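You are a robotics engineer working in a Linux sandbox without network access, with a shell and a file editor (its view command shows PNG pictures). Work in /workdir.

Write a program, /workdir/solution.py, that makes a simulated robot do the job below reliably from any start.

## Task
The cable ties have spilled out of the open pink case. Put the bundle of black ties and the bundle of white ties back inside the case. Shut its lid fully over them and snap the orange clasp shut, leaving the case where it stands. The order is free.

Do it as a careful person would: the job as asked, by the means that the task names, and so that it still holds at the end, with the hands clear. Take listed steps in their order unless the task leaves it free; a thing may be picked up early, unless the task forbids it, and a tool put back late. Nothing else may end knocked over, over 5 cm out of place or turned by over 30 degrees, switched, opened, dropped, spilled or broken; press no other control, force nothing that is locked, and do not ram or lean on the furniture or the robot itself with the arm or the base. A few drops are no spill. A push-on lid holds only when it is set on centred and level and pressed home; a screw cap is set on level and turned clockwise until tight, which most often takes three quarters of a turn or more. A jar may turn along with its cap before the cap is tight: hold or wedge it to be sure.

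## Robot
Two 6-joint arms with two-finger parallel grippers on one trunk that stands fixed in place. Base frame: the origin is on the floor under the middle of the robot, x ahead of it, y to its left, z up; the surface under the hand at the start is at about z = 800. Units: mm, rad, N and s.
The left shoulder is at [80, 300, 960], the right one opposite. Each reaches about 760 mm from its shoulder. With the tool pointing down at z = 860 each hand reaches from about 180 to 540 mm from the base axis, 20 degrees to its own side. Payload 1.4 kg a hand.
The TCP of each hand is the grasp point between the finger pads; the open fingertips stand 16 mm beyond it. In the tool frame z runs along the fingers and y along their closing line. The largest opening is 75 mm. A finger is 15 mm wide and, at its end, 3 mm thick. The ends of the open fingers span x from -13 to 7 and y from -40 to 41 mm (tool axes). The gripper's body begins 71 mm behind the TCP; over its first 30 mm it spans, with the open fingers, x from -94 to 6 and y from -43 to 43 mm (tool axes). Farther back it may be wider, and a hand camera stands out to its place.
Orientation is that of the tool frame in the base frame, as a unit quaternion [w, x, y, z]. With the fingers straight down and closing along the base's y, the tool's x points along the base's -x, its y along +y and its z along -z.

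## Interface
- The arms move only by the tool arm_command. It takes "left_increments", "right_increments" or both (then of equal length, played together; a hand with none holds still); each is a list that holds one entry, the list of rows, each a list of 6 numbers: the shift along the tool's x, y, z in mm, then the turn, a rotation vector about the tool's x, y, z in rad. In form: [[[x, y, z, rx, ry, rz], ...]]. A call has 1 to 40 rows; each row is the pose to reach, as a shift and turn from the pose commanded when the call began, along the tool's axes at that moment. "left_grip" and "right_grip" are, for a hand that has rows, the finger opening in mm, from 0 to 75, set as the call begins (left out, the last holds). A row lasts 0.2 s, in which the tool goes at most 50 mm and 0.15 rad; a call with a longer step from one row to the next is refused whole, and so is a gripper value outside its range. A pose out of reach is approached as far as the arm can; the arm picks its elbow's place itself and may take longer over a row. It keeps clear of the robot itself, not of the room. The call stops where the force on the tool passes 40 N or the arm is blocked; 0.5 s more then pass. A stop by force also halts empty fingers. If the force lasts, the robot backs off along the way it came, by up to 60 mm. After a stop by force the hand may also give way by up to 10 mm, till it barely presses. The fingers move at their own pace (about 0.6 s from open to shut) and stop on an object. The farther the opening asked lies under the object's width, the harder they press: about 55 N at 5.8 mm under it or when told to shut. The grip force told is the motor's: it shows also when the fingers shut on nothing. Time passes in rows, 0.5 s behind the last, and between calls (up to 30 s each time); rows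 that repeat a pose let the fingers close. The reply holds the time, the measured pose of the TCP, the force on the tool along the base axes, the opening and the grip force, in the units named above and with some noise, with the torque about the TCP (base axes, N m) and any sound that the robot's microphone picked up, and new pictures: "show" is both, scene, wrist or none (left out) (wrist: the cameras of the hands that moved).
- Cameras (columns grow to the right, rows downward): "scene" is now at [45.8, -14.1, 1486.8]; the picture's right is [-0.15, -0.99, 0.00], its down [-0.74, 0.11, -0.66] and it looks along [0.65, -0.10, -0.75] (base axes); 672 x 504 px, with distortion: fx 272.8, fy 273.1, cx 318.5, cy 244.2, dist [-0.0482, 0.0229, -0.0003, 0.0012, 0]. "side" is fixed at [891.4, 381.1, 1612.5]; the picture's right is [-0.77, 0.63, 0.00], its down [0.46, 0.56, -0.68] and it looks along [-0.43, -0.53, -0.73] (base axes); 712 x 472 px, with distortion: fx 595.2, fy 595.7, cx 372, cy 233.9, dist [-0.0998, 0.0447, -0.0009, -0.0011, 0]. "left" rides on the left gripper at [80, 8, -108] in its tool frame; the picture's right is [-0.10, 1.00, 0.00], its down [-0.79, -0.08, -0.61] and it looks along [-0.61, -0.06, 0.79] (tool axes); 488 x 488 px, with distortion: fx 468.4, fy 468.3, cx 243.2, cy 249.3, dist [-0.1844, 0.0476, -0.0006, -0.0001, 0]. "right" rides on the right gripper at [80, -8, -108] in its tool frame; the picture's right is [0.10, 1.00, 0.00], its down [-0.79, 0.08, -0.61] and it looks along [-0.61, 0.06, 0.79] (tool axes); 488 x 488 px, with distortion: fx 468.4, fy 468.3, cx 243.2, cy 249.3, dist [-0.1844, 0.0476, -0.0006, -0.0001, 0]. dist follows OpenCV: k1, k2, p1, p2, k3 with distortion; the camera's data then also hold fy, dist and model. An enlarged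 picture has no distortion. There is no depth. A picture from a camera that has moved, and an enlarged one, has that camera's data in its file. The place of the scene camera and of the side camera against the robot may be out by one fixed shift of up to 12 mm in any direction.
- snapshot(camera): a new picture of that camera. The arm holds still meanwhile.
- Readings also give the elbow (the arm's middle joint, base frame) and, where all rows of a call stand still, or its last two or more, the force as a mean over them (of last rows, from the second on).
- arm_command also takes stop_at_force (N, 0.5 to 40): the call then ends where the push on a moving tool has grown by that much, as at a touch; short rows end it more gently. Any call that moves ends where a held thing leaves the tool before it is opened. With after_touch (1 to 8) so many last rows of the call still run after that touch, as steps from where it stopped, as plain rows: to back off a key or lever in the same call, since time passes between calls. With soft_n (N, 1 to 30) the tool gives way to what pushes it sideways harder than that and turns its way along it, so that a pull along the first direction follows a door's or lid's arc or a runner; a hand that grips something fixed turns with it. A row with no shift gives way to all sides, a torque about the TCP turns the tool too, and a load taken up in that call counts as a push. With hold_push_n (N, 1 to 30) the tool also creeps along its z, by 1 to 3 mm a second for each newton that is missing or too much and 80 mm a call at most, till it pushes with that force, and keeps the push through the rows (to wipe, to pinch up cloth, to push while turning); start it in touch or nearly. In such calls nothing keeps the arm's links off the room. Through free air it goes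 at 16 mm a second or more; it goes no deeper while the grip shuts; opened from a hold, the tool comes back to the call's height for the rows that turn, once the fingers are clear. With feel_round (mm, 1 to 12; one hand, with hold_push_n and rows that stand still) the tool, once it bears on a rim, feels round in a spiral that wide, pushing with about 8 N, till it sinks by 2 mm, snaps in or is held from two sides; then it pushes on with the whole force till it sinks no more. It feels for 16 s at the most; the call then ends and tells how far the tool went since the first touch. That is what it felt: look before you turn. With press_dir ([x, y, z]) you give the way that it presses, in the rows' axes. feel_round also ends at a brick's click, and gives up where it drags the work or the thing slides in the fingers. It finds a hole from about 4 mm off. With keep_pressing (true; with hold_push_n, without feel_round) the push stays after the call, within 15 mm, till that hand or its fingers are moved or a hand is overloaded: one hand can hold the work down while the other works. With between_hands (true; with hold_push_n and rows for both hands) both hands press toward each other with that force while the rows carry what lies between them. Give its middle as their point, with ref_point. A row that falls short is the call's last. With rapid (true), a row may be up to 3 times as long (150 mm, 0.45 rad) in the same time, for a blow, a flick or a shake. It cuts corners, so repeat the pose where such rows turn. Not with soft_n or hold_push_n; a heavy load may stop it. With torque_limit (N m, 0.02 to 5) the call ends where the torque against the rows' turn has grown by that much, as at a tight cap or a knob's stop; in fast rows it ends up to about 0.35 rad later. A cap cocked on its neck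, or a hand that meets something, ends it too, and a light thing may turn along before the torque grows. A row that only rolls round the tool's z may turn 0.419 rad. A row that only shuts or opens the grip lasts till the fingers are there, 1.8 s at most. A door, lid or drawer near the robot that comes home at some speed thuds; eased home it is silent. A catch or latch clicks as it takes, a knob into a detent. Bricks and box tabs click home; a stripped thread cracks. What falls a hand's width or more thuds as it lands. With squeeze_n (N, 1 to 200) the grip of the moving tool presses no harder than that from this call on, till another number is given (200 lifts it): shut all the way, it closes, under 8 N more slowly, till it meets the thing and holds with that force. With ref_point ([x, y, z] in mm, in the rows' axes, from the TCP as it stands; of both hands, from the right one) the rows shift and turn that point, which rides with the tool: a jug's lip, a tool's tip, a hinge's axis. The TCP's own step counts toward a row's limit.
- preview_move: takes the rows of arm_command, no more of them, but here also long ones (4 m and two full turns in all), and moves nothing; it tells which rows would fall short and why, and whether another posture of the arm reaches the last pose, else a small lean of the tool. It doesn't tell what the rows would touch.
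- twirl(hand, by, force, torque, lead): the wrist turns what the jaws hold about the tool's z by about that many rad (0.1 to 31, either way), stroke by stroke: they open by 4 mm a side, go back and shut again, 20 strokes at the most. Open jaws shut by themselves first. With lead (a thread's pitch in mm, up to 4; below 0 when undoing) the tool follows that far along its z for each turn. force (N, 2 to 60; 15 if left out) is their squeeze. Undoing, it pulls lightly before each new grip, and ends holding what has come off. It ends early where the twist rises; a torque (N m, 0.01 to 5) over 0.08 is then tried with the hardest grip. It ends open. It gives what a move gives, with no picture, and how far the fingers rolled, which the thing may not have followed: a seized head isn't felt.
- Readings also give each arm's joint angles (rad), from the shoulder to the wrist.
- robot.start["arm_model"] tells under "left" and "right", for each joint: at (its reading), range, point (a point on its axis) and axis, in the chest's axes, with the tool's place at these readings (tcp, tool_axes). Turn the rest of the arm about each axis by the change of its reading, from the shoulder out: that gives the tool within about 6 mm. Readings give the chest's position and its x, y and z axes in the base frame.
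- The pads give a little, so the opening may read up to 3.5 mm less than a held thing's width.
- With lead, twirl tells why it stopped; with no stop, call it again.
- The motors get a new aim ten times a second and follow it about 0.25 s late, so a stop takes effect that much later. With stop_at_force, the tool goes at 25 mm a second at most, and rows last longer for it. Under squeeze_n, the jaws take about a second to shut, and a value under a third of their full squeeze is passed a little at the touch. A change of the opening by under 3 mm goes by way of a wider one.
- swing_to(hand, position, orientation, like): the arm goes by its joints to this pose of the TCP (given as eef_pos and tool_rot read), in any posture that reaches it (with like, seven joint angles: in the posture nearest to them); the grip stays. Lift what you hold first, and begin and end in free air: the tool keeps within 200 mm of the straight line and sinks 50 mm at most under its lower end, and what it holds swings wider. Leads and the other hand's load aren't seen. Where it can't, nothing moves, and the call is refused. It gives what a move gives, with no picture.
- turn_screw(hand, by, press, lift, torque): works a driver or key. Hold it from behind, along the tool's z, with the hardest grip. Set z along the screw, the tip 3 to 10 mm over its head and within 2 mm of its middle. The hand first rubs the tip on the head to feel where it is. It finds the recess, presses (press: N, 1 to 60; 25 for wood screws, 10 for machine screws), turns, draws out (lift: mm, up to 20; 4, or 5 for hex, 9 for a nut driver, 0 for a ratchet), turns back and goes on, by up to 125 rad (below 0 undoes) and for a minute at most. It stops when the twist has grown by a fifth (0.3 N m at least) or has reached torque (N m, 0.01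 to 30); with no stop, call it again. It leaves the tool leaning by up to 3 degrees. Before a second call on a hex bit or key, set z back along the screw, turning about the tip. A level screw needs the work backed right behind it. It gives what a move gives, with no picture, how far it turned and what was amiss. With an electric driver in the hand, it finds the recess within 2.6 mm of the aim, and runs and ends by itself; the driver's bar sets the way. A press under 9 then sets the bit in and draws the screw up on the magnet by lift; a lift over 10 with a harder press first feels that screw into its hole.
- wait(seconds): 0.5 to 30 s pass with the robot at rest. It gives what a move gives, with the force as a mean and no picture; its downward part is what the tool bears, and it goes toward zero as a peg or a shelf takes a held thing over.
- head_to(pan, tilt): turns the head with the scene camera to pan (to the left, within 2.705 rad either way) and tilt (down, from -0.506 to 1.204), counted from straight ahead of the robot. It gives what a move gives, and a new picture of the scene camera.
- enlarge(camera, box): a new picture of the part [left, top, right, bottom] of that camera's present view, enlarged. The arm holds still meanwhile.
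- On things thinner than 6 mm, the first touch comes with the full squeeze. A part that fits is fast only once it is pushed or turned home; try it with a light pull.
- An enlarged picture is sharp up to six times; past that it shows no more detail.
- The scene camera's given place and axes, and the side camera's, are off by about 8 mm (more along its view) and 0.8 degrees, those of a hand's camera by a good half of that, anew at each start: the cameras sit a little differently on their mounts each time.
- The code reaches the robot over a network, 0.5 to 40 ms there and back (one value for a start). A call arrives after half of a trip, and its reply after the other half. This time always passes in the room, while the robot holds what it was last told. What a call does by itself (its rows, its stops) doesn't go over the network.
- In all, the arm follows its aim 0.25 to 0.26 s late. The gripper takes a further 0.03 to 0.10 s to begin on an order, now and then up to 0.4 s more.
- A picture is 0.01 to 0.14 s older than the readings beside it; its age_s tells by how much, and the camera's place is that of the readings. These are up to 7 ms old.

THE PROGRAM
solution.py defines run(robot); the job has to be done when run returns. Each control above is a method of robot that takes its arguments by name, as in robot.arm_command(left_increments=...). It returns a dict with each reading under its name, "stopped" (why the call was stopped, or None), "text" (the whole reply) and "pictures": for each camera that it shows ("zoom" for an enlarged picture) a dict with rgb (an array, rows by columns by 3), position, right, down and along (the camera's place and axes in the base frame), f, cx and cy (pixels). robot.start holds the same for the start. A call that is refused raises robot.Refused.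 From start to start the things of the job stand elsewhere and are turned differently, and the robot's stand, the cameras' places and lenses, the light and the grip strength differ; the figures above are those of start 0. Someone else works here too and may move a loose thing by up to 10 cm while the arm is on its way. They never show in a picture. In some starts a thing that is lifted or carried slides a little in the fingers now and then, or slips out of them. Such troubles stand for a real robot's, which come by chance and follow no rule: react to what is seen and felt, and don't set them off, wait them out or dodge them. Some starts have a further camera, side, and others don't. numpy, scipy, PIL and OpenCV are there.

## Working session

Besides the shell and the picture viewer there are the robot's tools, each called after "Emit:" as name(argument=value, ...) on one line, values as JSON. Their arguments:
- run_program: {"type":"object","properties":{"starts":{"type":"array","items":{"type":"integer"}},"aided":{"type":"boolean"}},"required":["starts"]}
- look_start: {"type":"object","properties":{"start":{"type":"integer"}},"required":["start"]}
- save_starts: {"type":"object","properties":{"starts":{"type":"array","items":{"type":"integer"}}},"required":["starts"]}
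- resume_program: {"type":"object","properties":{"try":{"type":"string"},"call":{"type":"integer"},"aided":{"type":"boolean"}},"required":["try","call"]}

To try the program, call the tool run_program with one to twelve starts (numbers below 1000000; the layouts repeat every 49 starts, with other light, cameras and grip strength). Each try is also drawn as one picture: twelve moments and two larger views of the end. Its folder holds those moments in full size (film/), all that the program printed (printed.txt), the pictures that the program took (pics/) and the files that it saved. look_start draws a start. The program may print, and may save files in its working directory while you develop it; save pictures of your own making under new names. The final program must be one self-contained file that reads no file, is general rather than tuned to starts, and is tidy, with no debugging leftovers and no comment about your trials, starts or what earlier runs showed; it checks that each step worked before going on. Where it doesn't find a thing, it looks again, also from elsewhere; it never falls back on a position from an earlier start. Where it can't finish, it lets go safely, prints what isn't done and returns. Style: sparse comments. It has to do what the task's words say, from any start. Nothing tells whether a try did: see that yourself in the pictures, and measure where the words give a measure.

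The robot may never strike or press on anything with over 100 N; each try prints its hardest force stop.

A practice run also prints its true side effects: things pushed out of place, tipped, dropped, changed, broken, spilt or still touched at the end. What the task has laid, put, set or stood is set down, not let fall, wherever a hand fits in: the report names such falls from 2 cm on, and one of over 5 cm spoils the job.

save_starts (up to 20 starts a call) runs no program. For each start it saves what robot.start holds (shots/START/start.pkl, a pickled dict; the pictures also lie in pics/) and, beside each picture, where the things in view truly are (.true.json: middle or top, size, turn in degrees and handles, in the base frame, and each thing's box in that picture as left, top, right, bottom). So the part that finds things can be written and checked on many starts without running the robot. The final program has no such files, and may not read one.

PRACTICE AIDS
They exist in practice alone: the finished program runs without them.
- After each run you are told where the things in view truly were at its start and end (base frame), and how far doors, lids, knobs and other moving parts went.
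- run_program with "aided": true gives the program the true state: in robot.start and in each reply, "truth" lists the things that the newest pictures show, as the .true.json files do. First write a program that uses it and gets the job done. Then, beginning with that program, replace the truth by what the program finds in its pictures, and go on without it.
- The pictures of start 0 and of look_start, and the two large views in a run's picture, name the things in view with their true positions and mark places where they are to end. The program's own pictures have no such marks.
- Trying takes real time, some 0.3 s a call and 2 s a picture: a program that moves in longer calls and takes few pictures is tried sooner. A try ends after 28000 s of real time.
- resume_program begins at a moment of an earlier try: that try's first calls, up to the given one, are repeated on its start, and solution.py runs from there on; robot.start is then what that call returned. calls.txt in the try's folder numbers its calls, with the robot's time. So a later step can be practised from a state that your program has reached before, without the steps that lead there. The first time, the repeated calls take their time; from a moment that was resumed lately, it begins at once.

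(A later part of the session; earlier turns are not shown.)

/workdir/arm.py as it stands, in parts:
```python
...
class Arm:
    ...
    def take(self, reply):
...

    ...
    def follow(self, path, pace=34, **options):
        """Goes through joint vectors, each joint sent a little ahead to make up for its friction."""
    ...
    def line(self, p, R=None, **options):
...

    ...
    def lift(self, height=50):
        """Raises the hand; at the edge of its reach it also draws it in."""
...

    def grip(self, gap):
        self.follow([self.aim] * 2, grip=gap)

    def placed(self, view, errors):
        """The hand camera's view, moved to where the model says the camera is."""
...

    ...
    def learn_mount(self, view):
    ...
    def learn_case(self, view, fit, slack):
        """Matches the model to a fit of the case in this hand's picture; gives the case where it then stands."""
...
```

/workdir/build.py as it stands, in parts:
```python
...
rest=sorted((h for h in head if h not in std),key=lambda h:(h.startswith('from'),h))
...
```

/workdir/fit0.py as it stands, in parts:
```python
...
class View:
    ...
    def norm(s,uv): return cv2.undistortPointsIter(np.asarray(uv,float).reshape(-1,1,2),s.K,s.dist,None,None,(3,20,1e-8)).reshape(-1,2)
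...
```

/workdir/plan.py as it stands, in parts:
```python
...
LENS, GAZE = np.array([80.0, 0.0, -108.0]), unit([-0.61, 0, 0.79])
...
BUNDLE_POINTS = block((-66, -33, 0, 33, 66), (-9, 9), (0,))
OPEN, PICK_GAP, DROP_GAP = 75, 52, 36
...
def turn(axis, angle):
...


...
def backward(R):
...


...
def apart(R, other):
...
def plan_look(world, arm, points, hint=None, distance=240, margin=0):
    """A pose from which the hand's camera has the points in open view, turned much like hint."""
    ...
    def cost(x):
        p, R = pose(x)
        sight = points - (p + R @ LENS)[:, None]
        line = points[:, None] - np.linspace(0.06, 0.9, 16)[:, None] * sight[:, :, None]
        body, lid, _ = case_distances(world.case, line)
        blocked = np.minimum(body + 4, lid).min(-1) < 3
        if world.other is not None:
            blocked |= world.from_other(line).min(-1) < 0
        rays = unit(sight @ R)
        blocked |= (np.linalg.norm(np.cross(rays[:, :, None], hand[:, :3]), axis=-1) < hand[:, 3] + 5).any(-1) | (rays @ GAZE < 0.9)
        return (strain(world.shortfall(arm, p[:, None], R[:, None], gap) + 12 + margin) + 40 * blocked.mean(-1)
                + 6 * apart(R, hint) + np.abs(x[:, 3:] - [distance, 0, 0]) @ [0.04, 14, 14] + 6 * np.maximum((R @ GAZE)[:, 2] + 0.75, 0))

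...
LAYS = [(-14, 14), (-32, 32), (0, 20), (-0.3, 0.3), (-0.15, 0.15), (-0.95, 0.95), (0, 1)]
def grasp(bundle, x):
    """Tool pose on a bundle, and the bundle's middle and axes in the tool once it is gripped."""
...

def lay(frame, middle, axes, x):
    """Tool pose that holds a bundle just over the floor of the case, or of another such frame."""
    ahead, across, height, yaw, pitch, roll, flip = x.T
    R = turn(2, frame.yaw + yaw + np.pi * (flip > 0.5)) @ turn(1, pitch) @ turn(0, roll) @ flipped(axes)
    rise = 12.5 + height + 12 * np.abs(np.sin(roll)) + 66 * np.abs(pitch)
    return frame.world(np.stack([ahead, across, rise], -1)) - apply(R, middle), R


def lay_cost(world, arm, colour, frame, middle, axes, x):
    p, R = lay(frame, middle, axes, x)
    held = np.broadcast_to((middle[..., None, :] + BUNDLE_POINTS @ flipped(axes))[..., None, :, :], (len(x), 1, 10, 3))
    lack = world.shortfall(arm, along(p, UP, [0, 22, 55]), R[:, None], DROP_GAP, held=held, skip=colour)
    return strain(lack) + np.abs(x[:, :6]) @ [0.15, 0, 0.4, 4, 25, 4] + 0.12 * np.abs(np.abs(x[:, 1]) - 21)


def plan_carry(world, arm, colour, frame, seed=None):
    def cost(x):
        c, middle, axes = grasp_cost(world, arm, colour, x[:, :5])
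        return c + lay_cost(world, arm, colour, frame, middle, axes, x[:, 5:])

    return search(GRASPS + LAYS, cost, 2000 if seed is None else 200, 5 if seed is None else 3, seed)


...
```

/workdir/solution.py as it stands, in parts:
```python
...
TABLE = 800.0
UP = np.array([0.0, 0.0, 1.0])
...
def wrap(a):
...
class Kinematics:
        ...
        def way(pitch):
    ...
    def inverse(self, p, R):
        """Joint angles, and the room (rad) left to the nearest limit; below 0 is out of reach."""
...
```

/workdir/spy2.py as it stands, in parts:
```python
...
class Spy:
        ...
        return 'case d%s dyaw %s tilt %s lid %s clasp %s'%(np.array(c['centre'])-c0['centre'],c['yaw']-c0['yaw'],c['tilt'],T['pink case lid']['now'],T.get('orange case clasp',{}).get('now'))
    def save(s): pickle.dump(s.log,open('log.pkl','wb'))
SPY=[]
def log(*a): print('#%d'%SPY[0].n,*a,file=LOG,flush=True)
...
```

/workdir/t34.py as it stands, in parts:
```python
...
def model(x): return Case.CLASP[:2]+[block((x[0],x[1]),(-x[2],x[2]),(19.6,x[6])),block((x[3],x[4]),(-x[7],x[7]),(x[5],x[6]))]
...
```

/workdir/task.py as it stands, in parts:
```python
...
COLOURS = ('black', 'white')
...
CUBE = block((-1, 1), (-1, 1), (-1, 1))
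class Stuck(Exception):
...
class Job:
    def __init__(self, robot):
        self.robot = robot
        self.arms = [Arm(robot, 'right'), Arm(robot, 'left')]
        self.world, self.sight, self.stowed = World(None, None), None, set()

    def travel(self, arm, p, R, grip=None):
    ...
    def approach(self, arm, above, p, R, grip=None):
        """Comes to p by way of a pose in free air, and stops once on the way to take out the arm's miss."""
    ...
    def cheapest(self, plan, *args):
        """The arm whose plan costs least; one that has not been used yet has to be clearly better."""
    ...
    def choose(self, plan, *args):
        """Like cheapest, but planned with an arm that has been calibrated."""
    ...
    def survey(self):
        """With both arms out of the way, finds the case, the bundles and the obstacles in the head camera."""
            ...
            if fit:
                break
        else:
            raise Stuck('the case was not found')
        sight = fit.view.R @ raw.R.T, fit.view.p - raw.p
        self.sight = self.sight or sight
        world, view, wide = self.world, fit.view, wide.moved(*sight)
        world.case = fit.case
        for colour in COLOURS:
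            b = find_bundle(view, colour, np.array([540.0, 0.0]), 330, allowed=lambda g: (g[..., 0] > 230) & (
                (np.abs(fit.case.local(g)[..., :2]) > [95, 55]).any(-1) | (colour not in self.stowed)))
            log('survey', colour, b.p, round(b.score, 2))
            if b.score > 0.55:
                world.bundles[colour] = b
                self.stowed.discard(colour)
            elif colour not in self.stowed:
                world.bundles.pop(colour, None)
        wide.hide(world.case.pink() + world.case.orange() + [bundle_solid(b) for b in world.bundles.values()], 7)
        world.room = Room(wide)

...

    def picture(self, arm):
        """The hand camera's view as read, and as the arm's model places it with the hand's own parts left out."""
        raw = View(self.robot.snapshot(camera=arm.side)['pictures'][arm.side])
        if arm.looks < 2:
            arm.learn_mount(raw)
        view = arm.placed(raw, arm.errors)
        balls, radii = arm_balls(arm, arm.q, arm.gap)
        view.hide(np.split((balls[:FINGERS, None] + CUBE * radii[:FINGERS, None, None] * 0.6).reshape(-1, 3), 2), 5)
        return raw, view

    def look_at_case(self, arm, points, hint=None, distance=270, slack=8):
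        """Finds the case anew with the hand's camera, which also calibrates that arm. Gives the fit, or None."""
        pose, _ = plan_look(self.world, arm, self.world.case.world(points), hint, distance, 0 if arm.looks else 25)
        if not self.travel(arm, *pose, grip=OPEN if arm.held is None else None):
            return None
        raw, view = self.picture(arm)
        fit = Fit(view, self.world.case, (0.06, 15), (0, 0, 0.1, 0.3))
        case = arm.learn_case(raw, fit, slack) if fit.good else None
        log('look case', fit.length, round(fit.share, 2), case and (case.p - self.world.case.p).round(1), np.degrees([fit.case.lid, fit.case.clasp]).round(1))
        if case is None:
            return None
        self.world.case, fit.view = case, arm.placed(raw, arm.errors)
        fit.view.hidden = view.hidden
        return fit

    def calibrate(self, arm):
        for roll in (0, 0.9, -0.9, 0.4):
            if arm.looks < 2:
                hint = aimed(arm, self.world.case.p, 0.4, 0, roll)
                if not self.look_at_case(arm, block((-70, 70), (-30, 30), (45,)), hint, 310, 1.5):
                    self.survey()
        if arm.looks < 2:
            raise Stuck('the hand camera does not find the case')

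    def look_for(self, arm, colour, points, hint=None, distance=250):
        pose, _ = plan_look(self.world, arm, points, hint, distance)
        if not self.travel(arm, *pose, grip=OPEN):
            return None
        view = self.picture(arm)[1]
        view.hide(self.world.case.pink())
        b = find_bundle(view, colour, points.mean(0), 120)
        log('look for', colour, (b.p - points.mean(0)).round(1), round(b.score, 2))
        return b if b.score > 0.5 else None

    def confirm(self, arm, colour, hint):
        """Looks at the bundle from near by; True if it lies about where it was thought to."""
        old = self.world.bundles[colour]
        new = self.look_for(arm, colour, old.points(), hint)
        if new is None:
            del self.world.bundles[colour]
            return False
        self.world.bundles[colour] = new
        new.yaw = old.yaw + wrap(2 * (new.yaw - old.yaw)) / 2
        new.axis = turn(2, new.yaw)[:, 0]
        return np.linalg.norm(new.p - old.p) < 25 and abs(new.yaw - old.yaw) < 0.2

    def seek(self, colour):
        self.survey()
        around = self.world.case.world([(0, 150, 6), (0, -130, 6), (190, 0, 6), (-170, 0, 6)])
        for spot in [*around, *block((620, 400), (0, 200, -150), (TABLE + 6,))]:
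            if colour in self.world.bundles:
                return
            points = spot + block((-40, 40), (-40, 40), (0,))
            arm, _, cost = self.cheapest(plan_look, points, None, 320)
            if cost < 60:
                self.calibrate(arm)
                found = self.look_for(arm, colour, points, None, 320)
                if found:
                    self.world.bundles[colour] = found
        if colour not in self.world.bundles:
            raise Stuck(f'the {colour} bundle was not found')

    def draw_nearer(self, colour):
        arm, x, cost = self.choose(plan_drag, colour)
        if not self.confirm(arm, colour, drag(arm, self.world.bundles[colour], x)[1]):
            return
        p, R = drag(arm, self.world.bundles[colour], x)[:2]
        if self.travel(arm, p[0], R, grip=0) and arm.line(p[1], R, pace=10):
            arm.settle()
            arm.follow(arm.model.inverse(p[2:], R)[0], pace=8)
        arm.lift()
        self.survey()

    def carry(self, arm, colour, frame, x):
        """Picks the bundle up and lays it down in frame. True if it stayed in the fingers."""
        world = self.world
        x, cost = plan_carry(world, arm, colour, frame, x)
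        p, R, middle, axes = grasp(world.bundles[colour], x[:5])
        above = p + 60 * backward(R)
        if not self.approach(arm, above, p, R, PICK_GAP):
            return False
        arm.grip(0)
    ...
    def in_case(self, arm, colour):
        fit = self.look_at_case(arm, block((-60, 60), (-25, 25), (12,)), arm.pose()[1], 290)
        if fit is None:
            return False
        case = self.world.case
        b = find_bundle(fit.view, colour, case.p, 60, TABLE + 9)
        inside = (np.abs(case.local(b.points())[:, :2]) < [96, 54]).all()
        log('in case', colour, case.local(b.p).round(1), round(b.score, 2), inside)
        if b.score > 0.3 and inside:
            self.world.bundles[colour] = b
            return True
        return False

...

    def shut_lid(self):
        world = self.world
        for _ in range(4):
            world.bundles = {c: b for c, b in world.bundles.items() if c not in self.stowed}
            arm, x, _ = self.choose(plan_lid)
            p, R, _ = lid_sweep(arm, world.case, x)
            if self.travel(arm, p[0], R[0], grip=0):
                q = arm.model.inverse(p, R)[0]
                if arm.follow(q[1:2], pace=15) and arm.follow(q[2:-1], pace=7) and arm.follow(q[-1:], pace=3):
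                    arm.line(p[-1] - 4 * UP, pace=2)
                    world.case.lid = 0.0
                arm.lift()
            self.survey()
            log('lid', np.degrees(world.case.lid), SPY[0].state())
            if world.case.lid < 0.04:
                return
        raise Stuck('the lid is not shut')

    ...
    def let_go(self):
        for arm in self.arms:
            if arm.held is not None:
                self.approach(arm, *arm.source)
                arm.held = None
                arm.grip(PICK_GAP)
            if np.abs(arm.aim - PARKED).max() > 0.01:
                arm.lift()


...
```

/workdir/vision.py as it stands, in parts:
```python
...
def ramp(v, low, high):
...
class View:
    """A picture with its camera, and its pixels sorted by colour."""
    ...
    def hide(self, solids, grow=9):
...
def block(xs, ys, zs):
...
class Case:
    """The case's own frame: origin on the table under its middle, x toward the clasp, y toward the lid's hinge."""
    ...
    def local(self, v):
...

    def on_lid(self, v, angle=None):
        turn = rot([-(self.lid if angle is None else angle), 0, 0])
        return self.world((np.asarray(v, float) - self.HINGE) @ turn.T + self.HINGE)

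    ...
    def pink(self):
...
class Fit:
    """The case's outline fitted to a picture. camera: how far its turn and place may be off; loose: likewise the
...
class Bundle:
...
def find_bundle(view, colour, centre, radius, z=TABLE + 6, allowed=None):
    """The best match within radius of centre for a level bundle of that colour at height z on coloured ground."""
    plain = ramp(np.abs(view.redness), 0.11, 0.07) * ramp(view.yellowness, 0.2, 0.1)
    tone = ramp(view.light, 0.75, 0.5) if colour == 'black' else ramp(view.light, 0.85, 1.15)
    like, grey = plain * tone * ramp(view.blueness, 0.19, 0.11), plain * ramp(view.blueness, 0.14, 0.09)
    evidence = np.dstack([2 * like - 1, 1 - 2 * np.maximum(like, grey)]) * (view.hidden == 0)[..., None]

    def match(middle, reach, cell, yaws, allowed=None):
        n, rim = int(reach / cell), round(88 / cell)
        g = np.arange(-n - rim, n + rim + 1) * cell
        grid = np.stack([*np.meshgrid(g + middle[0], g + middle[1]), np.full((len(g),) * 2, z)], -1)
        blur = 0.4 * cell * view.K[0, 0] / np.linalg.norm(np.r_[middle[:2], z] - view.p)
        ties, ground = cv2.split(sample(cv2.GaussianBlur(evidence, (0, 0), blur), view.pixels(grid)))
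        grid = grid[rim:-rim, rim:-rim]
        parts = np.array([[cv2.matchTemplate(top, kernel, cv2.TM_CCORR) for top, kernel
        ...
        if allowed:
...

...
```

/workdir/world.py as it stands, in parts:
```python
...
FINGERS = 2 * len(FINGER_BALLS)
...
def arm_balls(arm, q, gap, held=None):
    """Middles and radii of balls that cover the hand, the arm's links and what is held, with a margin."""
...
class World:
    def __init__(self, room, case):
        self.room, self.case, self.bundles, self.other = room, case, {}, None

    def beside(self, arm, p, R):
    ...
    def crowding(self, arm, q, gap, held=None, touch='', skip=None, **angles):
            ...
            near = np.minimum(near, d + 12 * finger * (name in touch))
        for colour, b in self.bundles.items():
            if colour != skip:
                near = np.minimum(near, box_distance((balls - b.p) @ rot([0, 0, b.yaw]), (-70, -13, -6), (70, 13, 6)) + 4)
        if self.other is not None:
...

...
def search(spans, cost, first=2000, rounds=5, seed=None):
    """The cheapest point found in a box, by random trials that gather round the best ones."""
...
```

View /workdir/v/a.png

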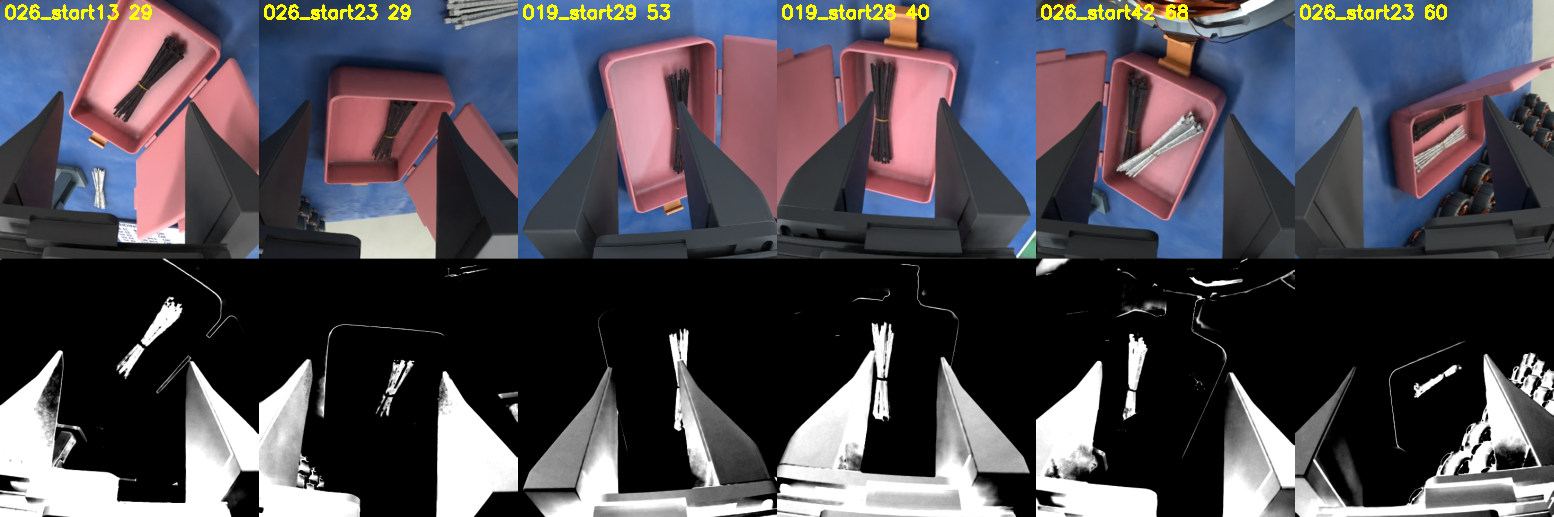

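```bash
cd /workdir; python3 - <<'EOF'
s=open('vision.py').read()
old=s[s.index("    plain = ramp(np.abs(view.redness)"):s.index("    evidence = np.dstack")]
new='''    tint, light = (0.16, (0.85, 0.6)) if colour == 'black' else (0.11, (0.85, 1.15))
    plain = ramp(np.abs(view.redness), tint, 0.65 * tint) * ramp(view.yellowness, 0.2, 0.1)
    like = plain * ramp(view.light, *light) * ramp(view.blueness, 0.19, 0.11)
    grey = plain * ramp(view.blueness, 0.14, 0.09) * ~view.warm
'''
s=s.replace(old,new)
open('vision.py','w').write(s)
EOF
(OMP_NUM_THREADS=1 python3 t42.py > v/o1.txt &  OMP_NUM_THREADS=1 timeout 500 python3 t41.py "'028' not in f and '029_' not in f" > v/o2.txt; wait); cat v/o1.txt v/o2.txt | grep black | sort -k9,9 -g -r | head -8; echo; cat v/o1.txt v/o2.txt | grep black | grep -v "true -" | sort -k6,6 -g | head -30
```

```text
026_start42  85 right black true - - false 0.55 [ 305. -282.]
019_start29   4 zoom black true 0.87 out false 0.53 [252. 111.]
026_start42  78 right black true - - false 0.51 [ 299. -300.]
026_start13  32 zoom black true 0.03 in false 0.51 [250. 101.]
026_start13   4 zoom black true 0.85 out false 0.50 [250. 102.]
021_start47   4 zoom black true 0.86 out false 0.50 [251. 174.]
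020_start47   4 zoom black true 0.86 out false 0.50 [251. 166.]
019_start29  24 zoom black true 0.82 out false 0.50 [252. 112.]

026_start13  32 zoom black true 0.03 in false 0.51 [250. 101.]
019_start29  76 left black true 0.39 in false 0.32 [453. -23.]
026_start42  71 zoom black true 0.46 in false 0.37 [ 707. -210.]
019_start29  53 left black true 0.48 in false 0.28 [559. -53.]
026_start23  56 zoom black true 0.50 in false 0.24 [ 583. -182.]
026_start23  99 right black true 0.50 in false 0.34 [ 681. -332.]
shot 10 scene black true 0.50 out false 0.33 [ 555. -304.] [365.  11.]
026_start23  84 right black true 0.53 in false 0.30 [ 591. -285.]
026_start42  68 right black true 0.56 in false 0.34 [795. -92.]
019_start28  40 right black true 0.58 in false 0.32 [346. -83.]
026_start23  79 right black true 0.60 in false 0.32 [ 691. -117.]
shot 35 scene black true 0.60 out false 0.32 [ 478. -162.] [375.  19.]
026_start23  60 left black true 0.63 in false 0.31 [ 708. -203.]
shot 11 scene black true 0.65 out false 0.31 [ 268. -311.] [394. 136.]
shot 43 scene black true 0.65 out false 0.44 [ 259. -287.] [324.  48.]
shot 48 scene black true 0.65 out false 0.37 [415. 248.] [361. 199.]
shot 17 scene black true 0.67 out false 0.29 [576.  31.] [405.  91.]
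shot 22 scene black true 0.71 out false 0.29 [ 757. -321.] [453.  84.]
shot 13 scene black true 0.72 out false 0.28 [ 554. -129.] [417.  90.]
shot 29 scene black true 0.72 out false 0.39 [249.  50.] [391. 233.]
shot 38 scene black true 0.72 out false 0.40 [467. -30.] [374. 176.]
shot 25 scene black true 0.74 out false 0.37 [ 258. -320.] [438. -15.]
shot 44 scene black true 0.74 out false 0.32 [430. 311.] [361.   3.]
019_start28  43 left black true 0.75 in false 0.34 [ 353. -209.]
019_start29  26 left black true 0.75 out false 0.39 [376. 336.]
shot 19 scene black true 0.75 out false 0.32 [ 602. -129.] [385.   0.]
shot 20 scene black true 0.75 out false 0.33 [ 251. -315.] [360.  64.]
shot 21 scene black true 0.75 out false 0.41 [ 231. -274.] [380. 215.]
shot 3 scene black true 0.75 out false 0.30 [ 410. -295.] [388.  84.]
shot 37 scene black true 0.75 out false 0.35 [247. -12.] [337.  42.]
```

```bash
cd /workdir; python3 - <<'EOF'
s=open('vision.py').read()
old=s[s.index("    plain = ramp(np.abs(view.redness)"):s.index("    def match(middle")]
new='''    plain = ramp(np.abs(view.redness), tint, 0.65 * tint) * ramp(view.yellowness, 0.2, 0.1) * ramp(view.blueness, 0.19, 0.11)
    like = plain * ramp(view.light, *light)
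    bare = np.maximum(ramp(view.blueness, 0.09, 0.14), view.warm) * (1 - like)
    evidence = (2 * np.dstack([like, bare]) - 1) * (view.hidden == 0)[..., None]

'''
s=s.replace(old,new).replace("at height z on coloured ground","at height z on the table or in the case")
open('vision.py','w').write(s)
EOF
(OMP_NUM_THREADS=1 python3 t42.py > v/o1.txt &  OMP_NUM_THREADS=1 timeout 500 python3 t41.py "'028' not in f and '029_' not in f" > v/o2.txt; wait); cat v/o1.txt v/o2.txt | sort -k9,9 -g -r | head -8; echo; cat v/o1.txt v/o2.txt | grep -v "true -" | sort -k6,6 -g | head -36
```

```text
shot 43 scene white true 0.70 out false 0.50 [798. -88.] [732. -56.]
shot 16 scene white true 0.88 out false 0.49 [851. -62.] [631. 236.]
026_start13  10 right black true 0.91 out false 0.49 [450. 137.]
shot 41 scene black true 0.80 out false 0.46 [ 463. -126.] [410.  73.]
shot 31 scene black true 0.84 out false 0.45 [439. 279.] [445. 206.]
shot 11 scene white true 0.85 out false 0.45 [ 696. -223.] [636.  41.]
shot 0 scene white true 0.90 out false 0.45 [ 828. -136.] [589. -25.]
shot 49 scene white true 0.90 out false 0.44 [ 808. -139.] [589. -25.]

026_start13  32 zoom black true 0.03 in false 0.18 [ 634. -332.]
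026_start1  63 right white true 0.20 out false 0.20 [490. 149.]
026_start1   8 right white true 0.21 out false 0.20 [491. 146.]
015_start1   4 zoom white true 0.35 out false 0.36 [685. 325.]
026_start1   4 zoom white true 0.36 out false 0.37 [685. 325.]
026_start1  31 zoom white true 0.36 out false 0.37 [685. 325.]
019_start29  76 left black true 0.38 in false 0.31 [453. -23.]
shot 50 scene white true 0.42 out false 0.38 [710. 163.] [591. 147.]
shot 1 scene white true 0.43 out false 0.40 [733. 163.] [591. 147.]
026_start42  71 zoom black true 0.46 in false 0.36 [ 707. -212.]
019_start29  53 left black true 0.48 in false 0.23 [551.  97.]
026_start23  99 right black true 0.48 in false 0.34 [ 681. -332.]
shot 29 scene white true 0.48 out false 0.36 [774. -41.] [623. 266.]
026_start23  56 zoom black true 0.50 in false 0.22 [ 582. -182.]
shot 10 scene black true 0.50 out false 0.32 [ 555. -303.] [365.  11.]
026_start23  84 right black true 0.51 in false 0.28 [ 665. -329.]
026_start42  68 right black true 0.55 in false 0.34 [795. -92.]
021_start32   4 zoom white true 0.57 out false 0.33 [686. 203.]
019_start28  40 right black true 0.58 in false 0.32 [346. -83.]
026_start23  79 right black true 0.59 in false 0.32 [ 691. -117.]
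shot 24 scene white true 0.59 out false 0.39 [660. 113.] [590. 131.]
shot 35 scene black true 0.60 out false 0.32 [ 478. -162.] [375.  19.]
shot 32 scene white true 0.61 out false 0.34 [631. -90.] [702. -54.]
026_start23  60 left black true 0.63 in false 0.31 [ 708. -203.]
shot 43 scene black true 0.64 out false 0.36 [387.  88.] [324.  48.]
shot 11 scene black true 0.65 out false 0.29 [465. 156.] [394. 136.]
shot 44 scene white true 0.65 out false 0.42 [846. -82.] [647.   5.]
shot 48 scene black true 0.65 out false 0.37 [416. 249.] [361. 199.]
shot 17 scene black true 0.67 out false 0.29 [576.  31.] [405.  91.]
shot 43 scene white true 0.70 out false 0.50 [798. -88.] [732. -56.]
020_start47   4 zoom white true 0.71 out false 0.39 [685. 239.]
shot 22 scene black true 0.71 out false 0.27 [498. 298.] [453.  84.]
shot 34 scene white true 0.71 out false 0.32 [ 641. -174.] [650. -30.]
shot 47 scene white true 0.71 out false 0.33 [690. 220.] [629.  35.]
016_start47   4 zoom white true 0.72 out false 0.39 [685. 239.]
021_start47   4 zoom white true 0.72 out false 0.39 [685. 239.]
```

```bash
cd /workdir; python3 - <<'EOF'
import re
s=open('task.py').read()
def rep(a,b):
    global s
    assert s.count(a)==1,(s.count(a),a)
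    s=s.replace(a,b)
def between(a,b,new):
    global s
    i=s.index(a); j=s.index(b,i); s=s[:i]+new+s[j:]
rep("self.world, self.sight, self.stowed = World(None, None), None, set()","self.world, self.sight, self.refuted = World(None, None), None, [np.zeros(3)]")
between("        for colour in COLOURS:\n            b = find_bundle(view, colour, np.array([540.0","        wide.hide(world.case.pink()",'''
        def allowed(spots):
            unchecked = np.linalg.norm(spots[..., None, :] - self.refuted, axis=-1).min(-1) > 40
            return (spots[..., 0] > 230) & unchecked & ~fit.case.covers(spots)

        for colour in COLOURS:
            b = find_bundle(view, colour, np.array([540.0, 0.0]), 330, allowed=allowed)
            log('survey', colour, b.p, round(b.score, 2))
            world.bundles.pop(colour, None)
            if b.score > (0.65 if colour in world.packed else 0.55):
                world.note(colour, b)
''')
between("    def picture(self, arm):","    def calibrate(self",'''    def picture(self, arm):
        """The hand camera's view as read, and as the arm's model places it with the hand's own parts left out."""
        arm.rest()
        raw = View(self.robot.snapshot(camera=arm.side)['pictures'][arm.side])
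        if arm.looks < 2:
            arm.learn_mount(raw)
        view = arm.placed(raw, arm.errors)
        balls, radii = arm_balls(arm, arm.q, arm.gap, arm.held)
        solids = np.split((balls[:FINGERS, None] + CUBE * radii[:FINGERS, None, None] * 0.6).reshape(-1, 3), 2)
        if arm.held is not None:
            solids.append((balls[-len(arm.held):, None] + 8 * CUBE).reshape(-1, 3))
        view.hide(solids, 5)
        raw.hidden = view.hidden
        return raw, view

    def look_at_case(self, arm, points, hint=None, distance=270, slack=8):
        """Finds the case anew with the hand's camera, which also calibrates that arm. Gives the fit, or None."""
        pose, _ = plan_look(self.world, arm, self.world.case.world(points), hint, distance, 0 if arm.looks else 25)
        if not self.travel(arm, *pose, grip=OPEN if arm.held is None else None):
            return None
        raw, view = self.picture(arm)
        fit = Fit(view, self.world.case, (0.06, 15), (0, 0, 0.1, 0.3))
        case = arm.learn_case(raw, fit, slack) if fit.good else None
        log('look case', fit.length, round(fit.share, 2), case and (case.p - self.world.case.p).round(1), np.degrees([fit.case.lid, fit.case.clasp]).round(1), 'gaze', view.R[2, 2].round(2))
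        if case is None:
            return None
        self.world.case, fit.view = case, arm.placed(raw, arm.errors)
        return fit

''')
rep("return b if b.score > 0.5 else None","return b if b.score > 0.55 else None")
rep("""        view.hide(self.world.case.pink())
        b = find_bundle(view, colour, points.mean(0), 120)
""","""        case = self.world.case
        if not case.covers(points).any():
            view.hide(case.pink())
        b = find_bundle(view, colour, points.mean(0), 120)
""")
rep("""            del self.world.bundles[colour]
            return False
        self.world.bundles[colour] = new
""","""            self.refuted.append(self.world.bundles.pop(colour).p)
            return False
        self.world.bundles[colour] = new
""")
between("    def seek(self, colour):","    def draw_nearer",'''    def look_inside(self):
        """Notes which bundles lie in the case, or partly in it."""
        world, points = self.world, block((-65, 0, 65), (-35, 35), (12,))
        for _ in range(2):
            arm = self.choose(plan_look, world.case.world(points), None, 290)[0]
            fit = self.look_at_case(arm, points, None, 290)
            if fit:
                for colour in COLOURS:
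                    b = find_bundle(fit.view, colour, world.case.p, 100, TABLE + 9, world.case.covers)
                    log('inside', colour, world.case.local(b.p).round(1), round(np.degrees(wrap(2 * (b.yaw - world.case.yaw))) / 2), round(b.score, 2), SPY[0].bundle(colour))
                    world.packed.pop(colour, None)
                    if b.score > 0.3:
                        world.note(colour, b)
                return
            self.survey()

    def seek(self, colour):
        world = self.world
        self.survey()
        if not world.knows(colour):
            self.look_inside()
        around = world.case.world([(0, 150, 6), (0, -130, 6), (190, 0, 6), (-170, 0, 6)])
        for spot in [*around, *self.refuted[1:], *block((620, 400), (0, 200, -150), (TABLE + 6,))]:
            if world.knows(colour):
                return
            points = spot + block((-40, 40), (-40, 40), (0,))
            arm, _, cost = self.cheapest(plan_look, points, None, 320)
            if cost < 60:
                self.calibrate(arm)
                found = self.look_for(arm, colour, points, None, 320)
                if found:
                    world.note(colour, found)
        if not world.knows(colour):
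            raise Stuck(f'the {colour} bundle was not found')

''')
between("    def carry(self","    def shut_lid",'''    def pick(self, arm, colour, x):
        """Grips the bundle and lifts it. Gives its middle and axes in the tool."""
        p, R, middle, axes = grasp(self.world.bundles.pop(colour), x)
        above = p + 60 * backward(R)
        if self.approach(arm, above, p, R, PICK_GAP):
            arm.grip(0)
            log('gripped', arm.gap, (arm.pose()[0] - p).round(1))
            arm.held, arm.source = middle + BUNDLE_POINTS @ axes.T, (above, p, R)
            arm.line(above, R, pace=20)
        else:
            arm.lift()
        return middle, axes

    def release(self, arm):
        p, R = arm.pose(arm.aim)
        arm.held = None
        arm.grip(max(DROP_GAP, arm.gap + 12))
        arm.follow(arm.model.inverse(np.array([p - 14 * R[:, 2], p - 14 * R[:, 2] + 50 * UP]), R)[0], pace=15)

    def put_back(self, arm):
        if arm.holds():
            self.approach(arm, *arm.source)
            self.release(arm)

    def carry(self, arm, colour, x):
        world = self.world
        x = plan_carry(world, arm, colour, x)[0]
        middle, axes = self.pick(arm, colour, x[:5])
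        for _ in range(2):
            if arm.holds() and not self.look_at_case(arm, block((-70, 70), (-30, 30), (45,)), lay(world.case, middle, axes, x[5:])[1]):
                self.survey()
            if arm.holds():
                y, cost = search(LAYS, lambda y: lay_cost(world, arm, colour, middle, axes, y), 600, 4, x[5:])
                log('lay', y, cost, SPY[0].in_hand(arm, colour, middle, axes))
                p, R = lay(world.case, middle, axes, y)
                if cost < 40 and self.approach(arm, p + 55 * UP, p, R) and arm.holds():
                    log('release', arm.gap, (arm.pose()[0] - p).round(1), SPY[0].in_hand(arm, colour, middle, axes))
                    self.release(arm)
                    return self.look_inside()
                arm.lift()
        self.put_back(arm)

    def stow(self, colour):
        world = self.world
        for _ in range(10):
            if not world.knows(colour):
                self.seek(colour)
            if colour in world.packed:
                return
            arm, x, cost = self.choose(plan_carry, colour)
            if cost > 26:
                self.draw_nearer(colour)
            elif self.confirm(arm, colour, grasp(world.bundles[colour], x[:5])[1]):
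                self.carry(arm, colour, x)
        raise Stuck(f'the {colour} bundle is not in the case')

    def stow_all(self):
        for _ in range(3):
            for colour in COLOURS:
                self.stow(colour)
            self.survey()
            if len(self.world.packed) == len(COLOURS):
                return
        raise Stuck('the bundles do not stay in the case')

''')
rep("            world.bundles = {c: b for c, b in world.bundles.items() if c not in self.stowed}\n","")
rep("""            if arm.held is not None:
                self.approach(arm, *arm.source)
                arm.held = None
                arm.grip(PICK_GAP)
""","""            self.put_back(arm)
""")
open('task.py','w').write(s)

s=open('arm.py').read()
rep("""    def grip(self, gap):
""","""    def rest(self):
        \"\"\"The hand goes on swinging in the joints' play after the motors have stopped.\"\"\"
        self.take(self.robot.wait(seconds=1))

    def holds(self):
        if self.held is not None and self.reply['stopped']:
            self.rest()
        if self.gap < 4:
            self.held = None
        return self.held is not None

    def grip(self, gap):
""")
open('arm.py','w').write(s)

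s=open('vision.py').read()
rep("""    def on_lid(self""","""    def covers(self, v):
        return (np.abs(self.local(v)[..., :2]) < [95, 54]).all(-1)

    def on_lid(self""")
open('vision.py','w').write(s)

s=open('world.py').read()
rep("""    def __init__(self, room, case):
        self.room, self.case, self.bundles, self.other = room, case, {}, None
""","""    \"\"\"bundles: the loose ones; packed: those in the case, in its frame; other: the arm that stands in the way.\"\"\"

    def __init__(self, room, case):
        self.room, self.case, self.bundles, self.packed, self.other = room, case, {}, {}, None

    def knows(self, colour):
        return colour in self.bundles or colour in self.packed

    def note(self, colour, bundle):
        self.bundles.pop(colour, None)
        self.packed.pop(colour, None)
        if self.case.covers(bundle.points()).all():
            self.packed[colour] = Bundle(self.case.local(bundle.p), bundle.yaw - self.case.yaw)
        else:
            self.bundles[colour] = bundle
""")
rep("""        for colour, b in self.bundles.items():
            if colour != skip:
""","""        packed = {colour: Bundle(self.case.world(b.p), b.yaw + self.case.yaw) for colour, b in self.packed.items()}
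        for colour, b in {**self.bundles, **packed}.items():
            if colour != skip:
""")
open('world.py','w').write(s)

s=open('plan.py').read()
rep("def lay_cost(world, arm, colour, frame, middle, axes, x):\n    p, R = lay(frame,","def lay_cost(world, arm, colour, middle, axes, x):\n    p, R = lay(world.case,")
rep("def plan_carry(world, arm, colour, frame, seed=None)","def plan_carry(world, arm, colour, seed=None)")
rep("lay_cost(world, arm, colour, frame, middle, axes, x[:, 5:])","lay_cost(world, arm, colour, middle, axes, x[:, 5:])")
rep('''def lay(frame, middle, axes, x):
    """Tool pose that holds a bundle just over the floor of the case, or of another such frame."""''','''def lay(case, middle, axes, x):
    """Tool pose that holds a bundle just over the floor of the case."""''')
rep("turn(2, frame.yaw + yaw","turn(2, case.yaw + yaw"); rep("return frame.world(np.stack([ahead, across, rise]","return case.world(np.stack([ahead, across, rise]")
rep("+ 6 * apart(R, hint) + np.abs(x[:, 3:] - [distance, 0, 0]) @ [0.04, 14, 14] + 6 * np.maximum((R @ GAZE)[:, 2] + 0.75, 0))",
    "+ 4 * apart(R, hint) + np.abs(x[:, 3:] - [distance, 0, 0]) @ [0.04, 14, 14] + 30 * np.maximum((R @ GAZE)[:, 2] + 0.8, 0))")
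open('plan.py','w').write(s)

s=open('spy2.py').read()
rep("    def save(s):","""    def bundle(s,colour):
        if 'pink case' not in s.T or colour+' cable tie bundle' not in s.T: return ''
        c=s.T['pink case']; t=s.T[colour+' cable tie bundle']; case=Case(c['centre'],np.radians(c['yaw']))
        return 'TRUE %s yaw %d tilt %s'%(case.local(np.array(t['centre'])).round(),(t['yaw']-c['yaw']+90)%180-90,t.get('tilt'))
    def in_hand(s,arm,colour,middle,axes):
        t=s.T.get(colour+' cable tie bundle')
        if not t: return ''
        p,R=arm.pose(); A=R@axes
        return 'INHAND %s yaw %d tilt %s'%(((np.array(t['centre'])-p-R@middle)@A).round(),(t['yaw']-np.degrees(np.arctan2(A[1,0],A[0,0]))+90)%180-90,t.get('tilt'))
    def save(s):""")
open('spy2.py','w').write(s)
EOF
python3 build.py kin vision arm world plan task spy2 exp10; python3 -m pyflakes solution.py 2>/dev/null | head; python3 -c "import ast;ast.parse(open('solution.py').read())"
```

```text
(no output)
```

Emit:
run_program(starts=[23,42,1,13], aided=true)

```text
start 23: the program ran to its end; ended at 348 s after 136 calls; force stops 0; side effects: none; picture: runs/030_start23/film.png
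truly, at the start (base frame, mm): black cable tie bundle middle [335.0, -136.0, 806.0], turned -133.0 degrees; pink case middle [645.0, -211.0, 818.0], turned -10.0 degrees; white cable tie bundle middle [480.0, -93.0, 806.0], turned -77.0 degrees; pink case lid middle [661.0, -130.0, 889.0], turned to 110.0 degrees (shut 0.0, open 110.0); orange case clasp middle [756.0, -231.0, 815.0], turned to 70.0 degrees (shut 0.0, open 70.0); wound stator middle [370.0, -379.0, 824.0], turned 178.0 degrees; wound stator middle [414.0, -380.0, 861.0], turned -92.0 degrees; wound stator middle [458.0, -379.0, 898.0], turned 179.0 degrees; wound stator middle [458.0, -380.0, 824.0], turned -89.0 degrees; wound stator middle [325.0, -472.0, 824.0], turned 179.0 degrees; wound stator middle [369.0, -471.0, 861.0], turned -88.0 degrees; green pen middle [292.0, 155.0, 804.0], turned -110.0 degrees; wound stator middle [413.0, -472.0, 898.0], turned -180.0 degrees; wound stator middle [413.0, -472.0, 824.0], turned 179.0 degrees; wound stator middle [502.0, -379.0, 861.0], turned 179.0 degrees; wound stator middle [502.0, -381.0, 935.0], turned 180.0 degrees
truly, at the end (base frame, mm): black cable tie bundle middle [644.0, -195.0, 810.0], turned 168.0 degrees; pink case middle [635.0, -213.0, 818.0], turned -11.0 degrees; white cable tie bundle middle [628.0, -231.0, 810.0], turned 165.0 degrees; pink case lid middle [636.0, -214.0, 841.0], turned to -0.0 degrees (shut 0.0, open 110.0); orange case clasp middle [737.0, -234.0, 829.0], turned to 0.0 degrees (shut 0.0, open 70.0); wound stator middle [413.0, -472.0, 898.0], turned -180.0 degrees; wound stator middle [369.0, -471.0, 861.0], turned -88.0 degrees; wound stator middle [372.0, -563.0, 898.0], turned 179.0 degrees; wound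 stator middle [416.0, -565.0, 935.0], turned 178.0 degrees; wound stator middle [457.0, -471.0, 935.0], turned 179.0 degrees; wound stator middle [329.0, -564.0, 861.0], turned 179.0 degrees; wound stator middle [459.0, -564.0, 972.0], turned 180.0 degrees; wound stator middle [325.0, -472.0, 824.0], turned 179.0 degrees; wound stator middle [501.0, -471.0, 972.0], turned 179.0 degrees; wound stator middle [414.0, -380.0, 861.0], turned -92.0 degrees; slotted stator middle [322.0, 550.0, 836.0], turned -149.0 degrees
truly, parts that move: pink case lid turns from 0 (shut) to 110 (open) degrees: 110 at the start, -0 to 110 on the way, -0 at the end; orange case clasp turns from 0 (shut) to 70 (open) degrees: 70 at the start, 0 to 70 on the way, 0 at the end; black-grip vice lever turns from 0 (shut) to 100 (open) degrees: 0 at the start, 0 to 0 on the way, 0 at the end; black-grip vice jaw slides from -14 (shut) to 2 (open) mm: -0 at the start, -0 to -0 on the way, -0 at the end

start 42: the program ran to its end; ended at 260 s after 115 calls; force stops 0; side effects: none; picture: runs/030_start42/film.png
truly, at the start (base frame, mm): black cable tie bundle middle [377.0, 68.0, 806.0], turned -84.0 degrees; pink case middle [702.0, -129.0, 818.0], turned -103.0 degrees; white cable tie bundle middle [726.0, 66.0, 806.0], turned -102.0 degrees; pink case lid middle [782.0, -148.0, 889.0], turned to 110.0 degrees (shut 0.0, open 110.0); orange case clasp middle [677.0, -239.0, 815.0], turned to 70.0 degrees (shut 0.0, open 70.0); wound stator middle [470.0, -329.0, 824.0], turned 178.0 degrees; green pen middle [340.0, 292.0, 804.0], turned -110.0 degrees; wound stator middle [514.0, -330.0, 861.0], turned -92.0 degrees; wound stator middle [425.0, -422.0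, 824.0], turned 179.0 degrees; wound stator middle [469.0, -421.0, 861.0], turned -88.0 degrees; wound stator middle [558.0, -329.0, 898.0], turned 179.0 degrees; wound stator middle [513.0, -422.0, 898.0], turned -180.0 degrees; wound stator middle [558.0, -330.0, 824.0], turned -89.0 degrees; wound stator middle [513.0, -422.0, 824.0], turned 179.0 degrees; wound stator middle [557.0, -423.0, 861.0], turned 178.0 degrees; wound stator middle [557.0, -421.0, 935.0], turned 179.0 degrees
truly, at the end (base frame, mm): black cable tie bundle middle [734.0, -131.0, 810.0], turned -108.0 degrees; pink case middle [701.0, -129.0, 818.0], turned -103.0 degrees; white cable tie bundle middle [724.0, -134.0, 822.0], turned -108.0 degrees; pink case lid middle [781.0, -149.0, 889.0], turned to 110.0 degrees (shut 0.0, open 110.0); orange case clasp middle [675.0, -239.0, 815.0], turned to 70.0 degrees (shut 0.0, open 70.0); wound stator middle [470.0, -329.0, 824.0], turned 178.0 degrees; wound stator middle [514.0, -330.0, 861.0], turned -92.0 degrees; wound stator middle [558.0, -329.0, 898.0], turned 179.0 degrees; green pen middle [340.0, 292.0, 804.0], turned -110.0 degrees; wound stator middle [425.0, -422.0, 824.0], turned 179.0 degrees; wound stator middle [469.0, -421.0, 861.0], turned -88.0 degrees; wound stator middle [513.0, -422.0, 898.0], turned -180.0 degrees; wound stator middle [602.0, -331.0, 935.0], turned 180.0 degrees; slotted stator middle [422.0, 600.0, 836.0], turned -149.0 degrees; wound stator middle [558.0, -330.0, 824.0], turned -89.0 degrees; wound stator middle [557.0, -421.0, 935.0], turned 179.0 degrees
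truly, parts that move: pink case lid turns from 0 (shut) to 110 (open) degrees: 110 at the start, 110 to 110 on the way, 110 at the end; orange case clasp turns from 0 (shut) to 70 (open) degrees: 70 at the start, 70 to 70 on the way, 70 at the end; black-grip vice lever turns from 0 (shut) to 100 (open) degrees: 0 at the start, 0 to 0 on the way, 0 at the end; black-grip vice jaw slides from -14 (shut) to 2 (open) mm: -0 at the start, -0 to -0 on the way, -0 at the end
Stopped: the black bundle was not found. Not done: putting the bundles in, shutting the lid, shutting the clasp.

start 1: the program ran to its end; ended at 257 s after 112 calls; force stops 0; side effects: none; picture: runs/030_start1/film.png
truly, at the start (base frame, mm): black cable tie bundle middle [377.0, 193.0, 806.0], turned -59.0 degrees; pink case middle [583.0, 24.0, 818.0], turned -28.0 degrees; white cable tie bundle middle [591.0, 147.0, 806.0], turned 3.0 degrees; pink case lid middle [622.0, 97.0, 889.0], turned to 110.0 degrees (shut 0.0, open 110.0); orange case clasp middle [682.0, -29.0, 815.0], turned to 70.0 degrees (shut 0.0, open 70.0); wound stator middle [420.0, -329.0, 824.0], turned 178.0 degrees; wound stator middle [464.0, -330.0, 861.0], turned -92.0 degrees; green pen middle [342.0, 343.0, 804.0], turned -110.0 degrees; wound stator middle [508.0, -329.0, 898.0], turned 179.0 degrees; wound stator middle [419.0, -421.0, 861.0], turned -88.0 degrees; wound stator middle [508.0, -330.0, 824.0], turned -89.0 degrees; wound stator middle [375.0, -422.0, 824.0], turned 179.0 degrees; wound stator middle [463.0, -422.0, 898.0], turned -180.0 degrees; wound stator middle [463.0, -422.0, 824.0], turned 179.0 degrees; wound stator middle [552.0, -329.0, 861.0], turned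 179.0 degrees; wound stator middle [507.0, -423.0, 861.0], turned 178.0 degrees
truly, at the end (base frame, mm): black cable tie bundle middle [594.0, 43.0, 810.0], turned 151.0 degrees; pink case middle [583.0, 24.0, 818.0], turned -28.0 degrees; white cable tie bundle middle [584.0, 107.0, 806.0], turned -22.0 degrees; pink case lid middle [622.0, 97.0, 889.0], turned to 110.0 degrees (shut 0.0, open 110.0); orange case clasp middle [682.0, -29.0, 815.0], turned to 70.0 degrees (shut 0.0, open 70.0); wound stator middle [420.0, -329.0, 824.0], turned 178.0 degrees; wound stator middle [464.0, -330.0, 861.0], turned -92.0 degrees; wound stator middle [508.0, -329.0, 898.0], turned 179.0 degrees; green pen middle [342.0, 343.0, 804.0], turned -110.0 degrees; wound stator middle [552.0, -331.0, 935.0], turned 180.0 degrees; wound stator middle [419.0, -421.0, 861.0], turned -88.0 degrees; slotted stator middle [372.0, 600.0, 836.0], turned -149.0 degrees; wound stator middle [463.0, -422.0, 898.0], turned -180.0 degrees; wound stator middle [508.0, -330.0, 824.0], turned -89.0 degrees; wound stator middle [375.0, -422.0, 824.0], turned 179.0 degrees; wound stator middle [552.0, -329.0, 861.0], turned 179.0 degrees
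truly, parts that move: pink case lid turns from 0 (shut) to 110 (open) degrees: 110 at the start, 110 to 110 on the way, 110 at the end; orange case clasp turns from 0 (shut) to 70 (open) degrees: 70 at the start, 70 to 70 on the way, 70 at the end; black-grip vice lever turns from 0 (shut) to 100 (open) degrees: 0 at the start, 0 to 0 on the way, 0 at the end; black-grip vice jaw slides from -14 (shut) to 2 (open) mm: -0 at the start, -0 to -0 on the way, -0 at the end
Stopped: the white bundle was not found. Not done: putting the bundles in, shutting the lid, shutting the clasp.

start 13: the program ran to its end; ended at 279 s after 114 calls; force stops 0; side effects: none; picture: runs/030_start13/film.png
truly, at the start (base frame, mm): black cable tie bundle middle [417.0, 90.0, 806.0], turned -143.0 degrees; pink case middle [586.0, -164.0, 818.0], turned 51.0 degrees; white cable tie bundle middle [716.0, 82.0, 806.0], turned 74.0 degrees; pink case lid middle [523.0, -111.0, 889.0], turned to 110.0 degrees (shut 0.0, open 110.0); orange case clasp middle [657.0, -77.0, 815.0], turned to 70.0 degrees (shut 0.0, open 70.0); wound stator middle [420.0, -329.0, 824.0], turned 178.0 degrees; wound stator middle [464.0, -330.0, 861.0], turned -92.0 degrees; green pen middle [375.0, 292.0, 804.0], turned -110.0 degrees; wound stator middle [508.0, -329.0, 898.0], turned 179.0 degrees; wound stator middle [419.0, -421.0, 861.0], turned -88.0 degrees; wound stator middle [508.0, -330.0, 824.0], turned -89.0 degrees; wound stator middle [375.0, -422.0, 824.0], turned 179.0 degrees; wound stator middle [463.0, -422.0, 898.0], turned -180.0 degrees; wound stator middle [463.0, -422.0, 824.0], turned 179.0 degrees; wound stator middle [552.0, -329.0, 861.0],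 turned 179.0 degrees; wound stator middle [507.0, -423.0, 861.0], turned 178.0 degrees
truly, at the end (base frame, mm): black cable tie bundle middle [574.0, -156.0, 810.0], turned -135.0 degrees; pink case middle [586.0, -164.0, 818.0], turned 51.0 degrees; white cable tie bundle middle [569.0, -154.0, 822.0], turned 47.0 degrees; pink case lid middle [523.0, -111.0, 889.0], turned to 110.0 degrees (shut 0.0, open 110.0); orange case clasp middle [657.0, -77.0, 815.0], turned to 70.0 degrees (shut 0.0, open 70.0); wound stator middle [420.0, -329.0, 824.0], turned 178.0 degrees; wound stator middle [464.0, -330.0, 861.0], turned -92.0 degrees; wound stator middle [508.0, -329.0, 898.0], turned 179.0 degrees; wound stator middle [419.0, -421.0, 861.0], turned -88.0 degrees; wound stator middle [552.0, -331.0, 935.0], turned 180.0 degrees; wound stator middle [463.0, -422.0, 898.0], turned -180.0 degrees; wound stator middle [375.0, -422.0, 824.0], turned 179.0 degrees; wound stator middle [508.0, -330.0, 824.0], turned -89.0 degrees; wound stator middle [507.0, -421.0, 935.0], turned 179.0 degrees; wound stator middle [552.0, -329.0, 861.0], turned 179.0 degrees; slotted stator middle [372.0, 600.0, 836.0], turned -149.0 degrees
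truly, parts that move: pink case lid turns from 0 (shut) to 110 (open) degrees: 110 at the start, 110 to 110 on the way, 110 at the end; orange case clasp turns from 0 (shut) to 70 (open) degrees: 70 at the start, 70 to 70 on the way, 70 at the end; black-grip vice lever turns from 0 (shut) to 100 (open) degrees: 0 at the start, 0 to 0 on the way, 0 at the end; black-grip vice jaw slides from -14 (shut) to 2 (open) mm: -0 at the start, -0 to -0 on the way, -0 at the end
Stopped: the black bundle was not found. Not done: putting the bundles in, shutting the lid, shutting the clasp.
```

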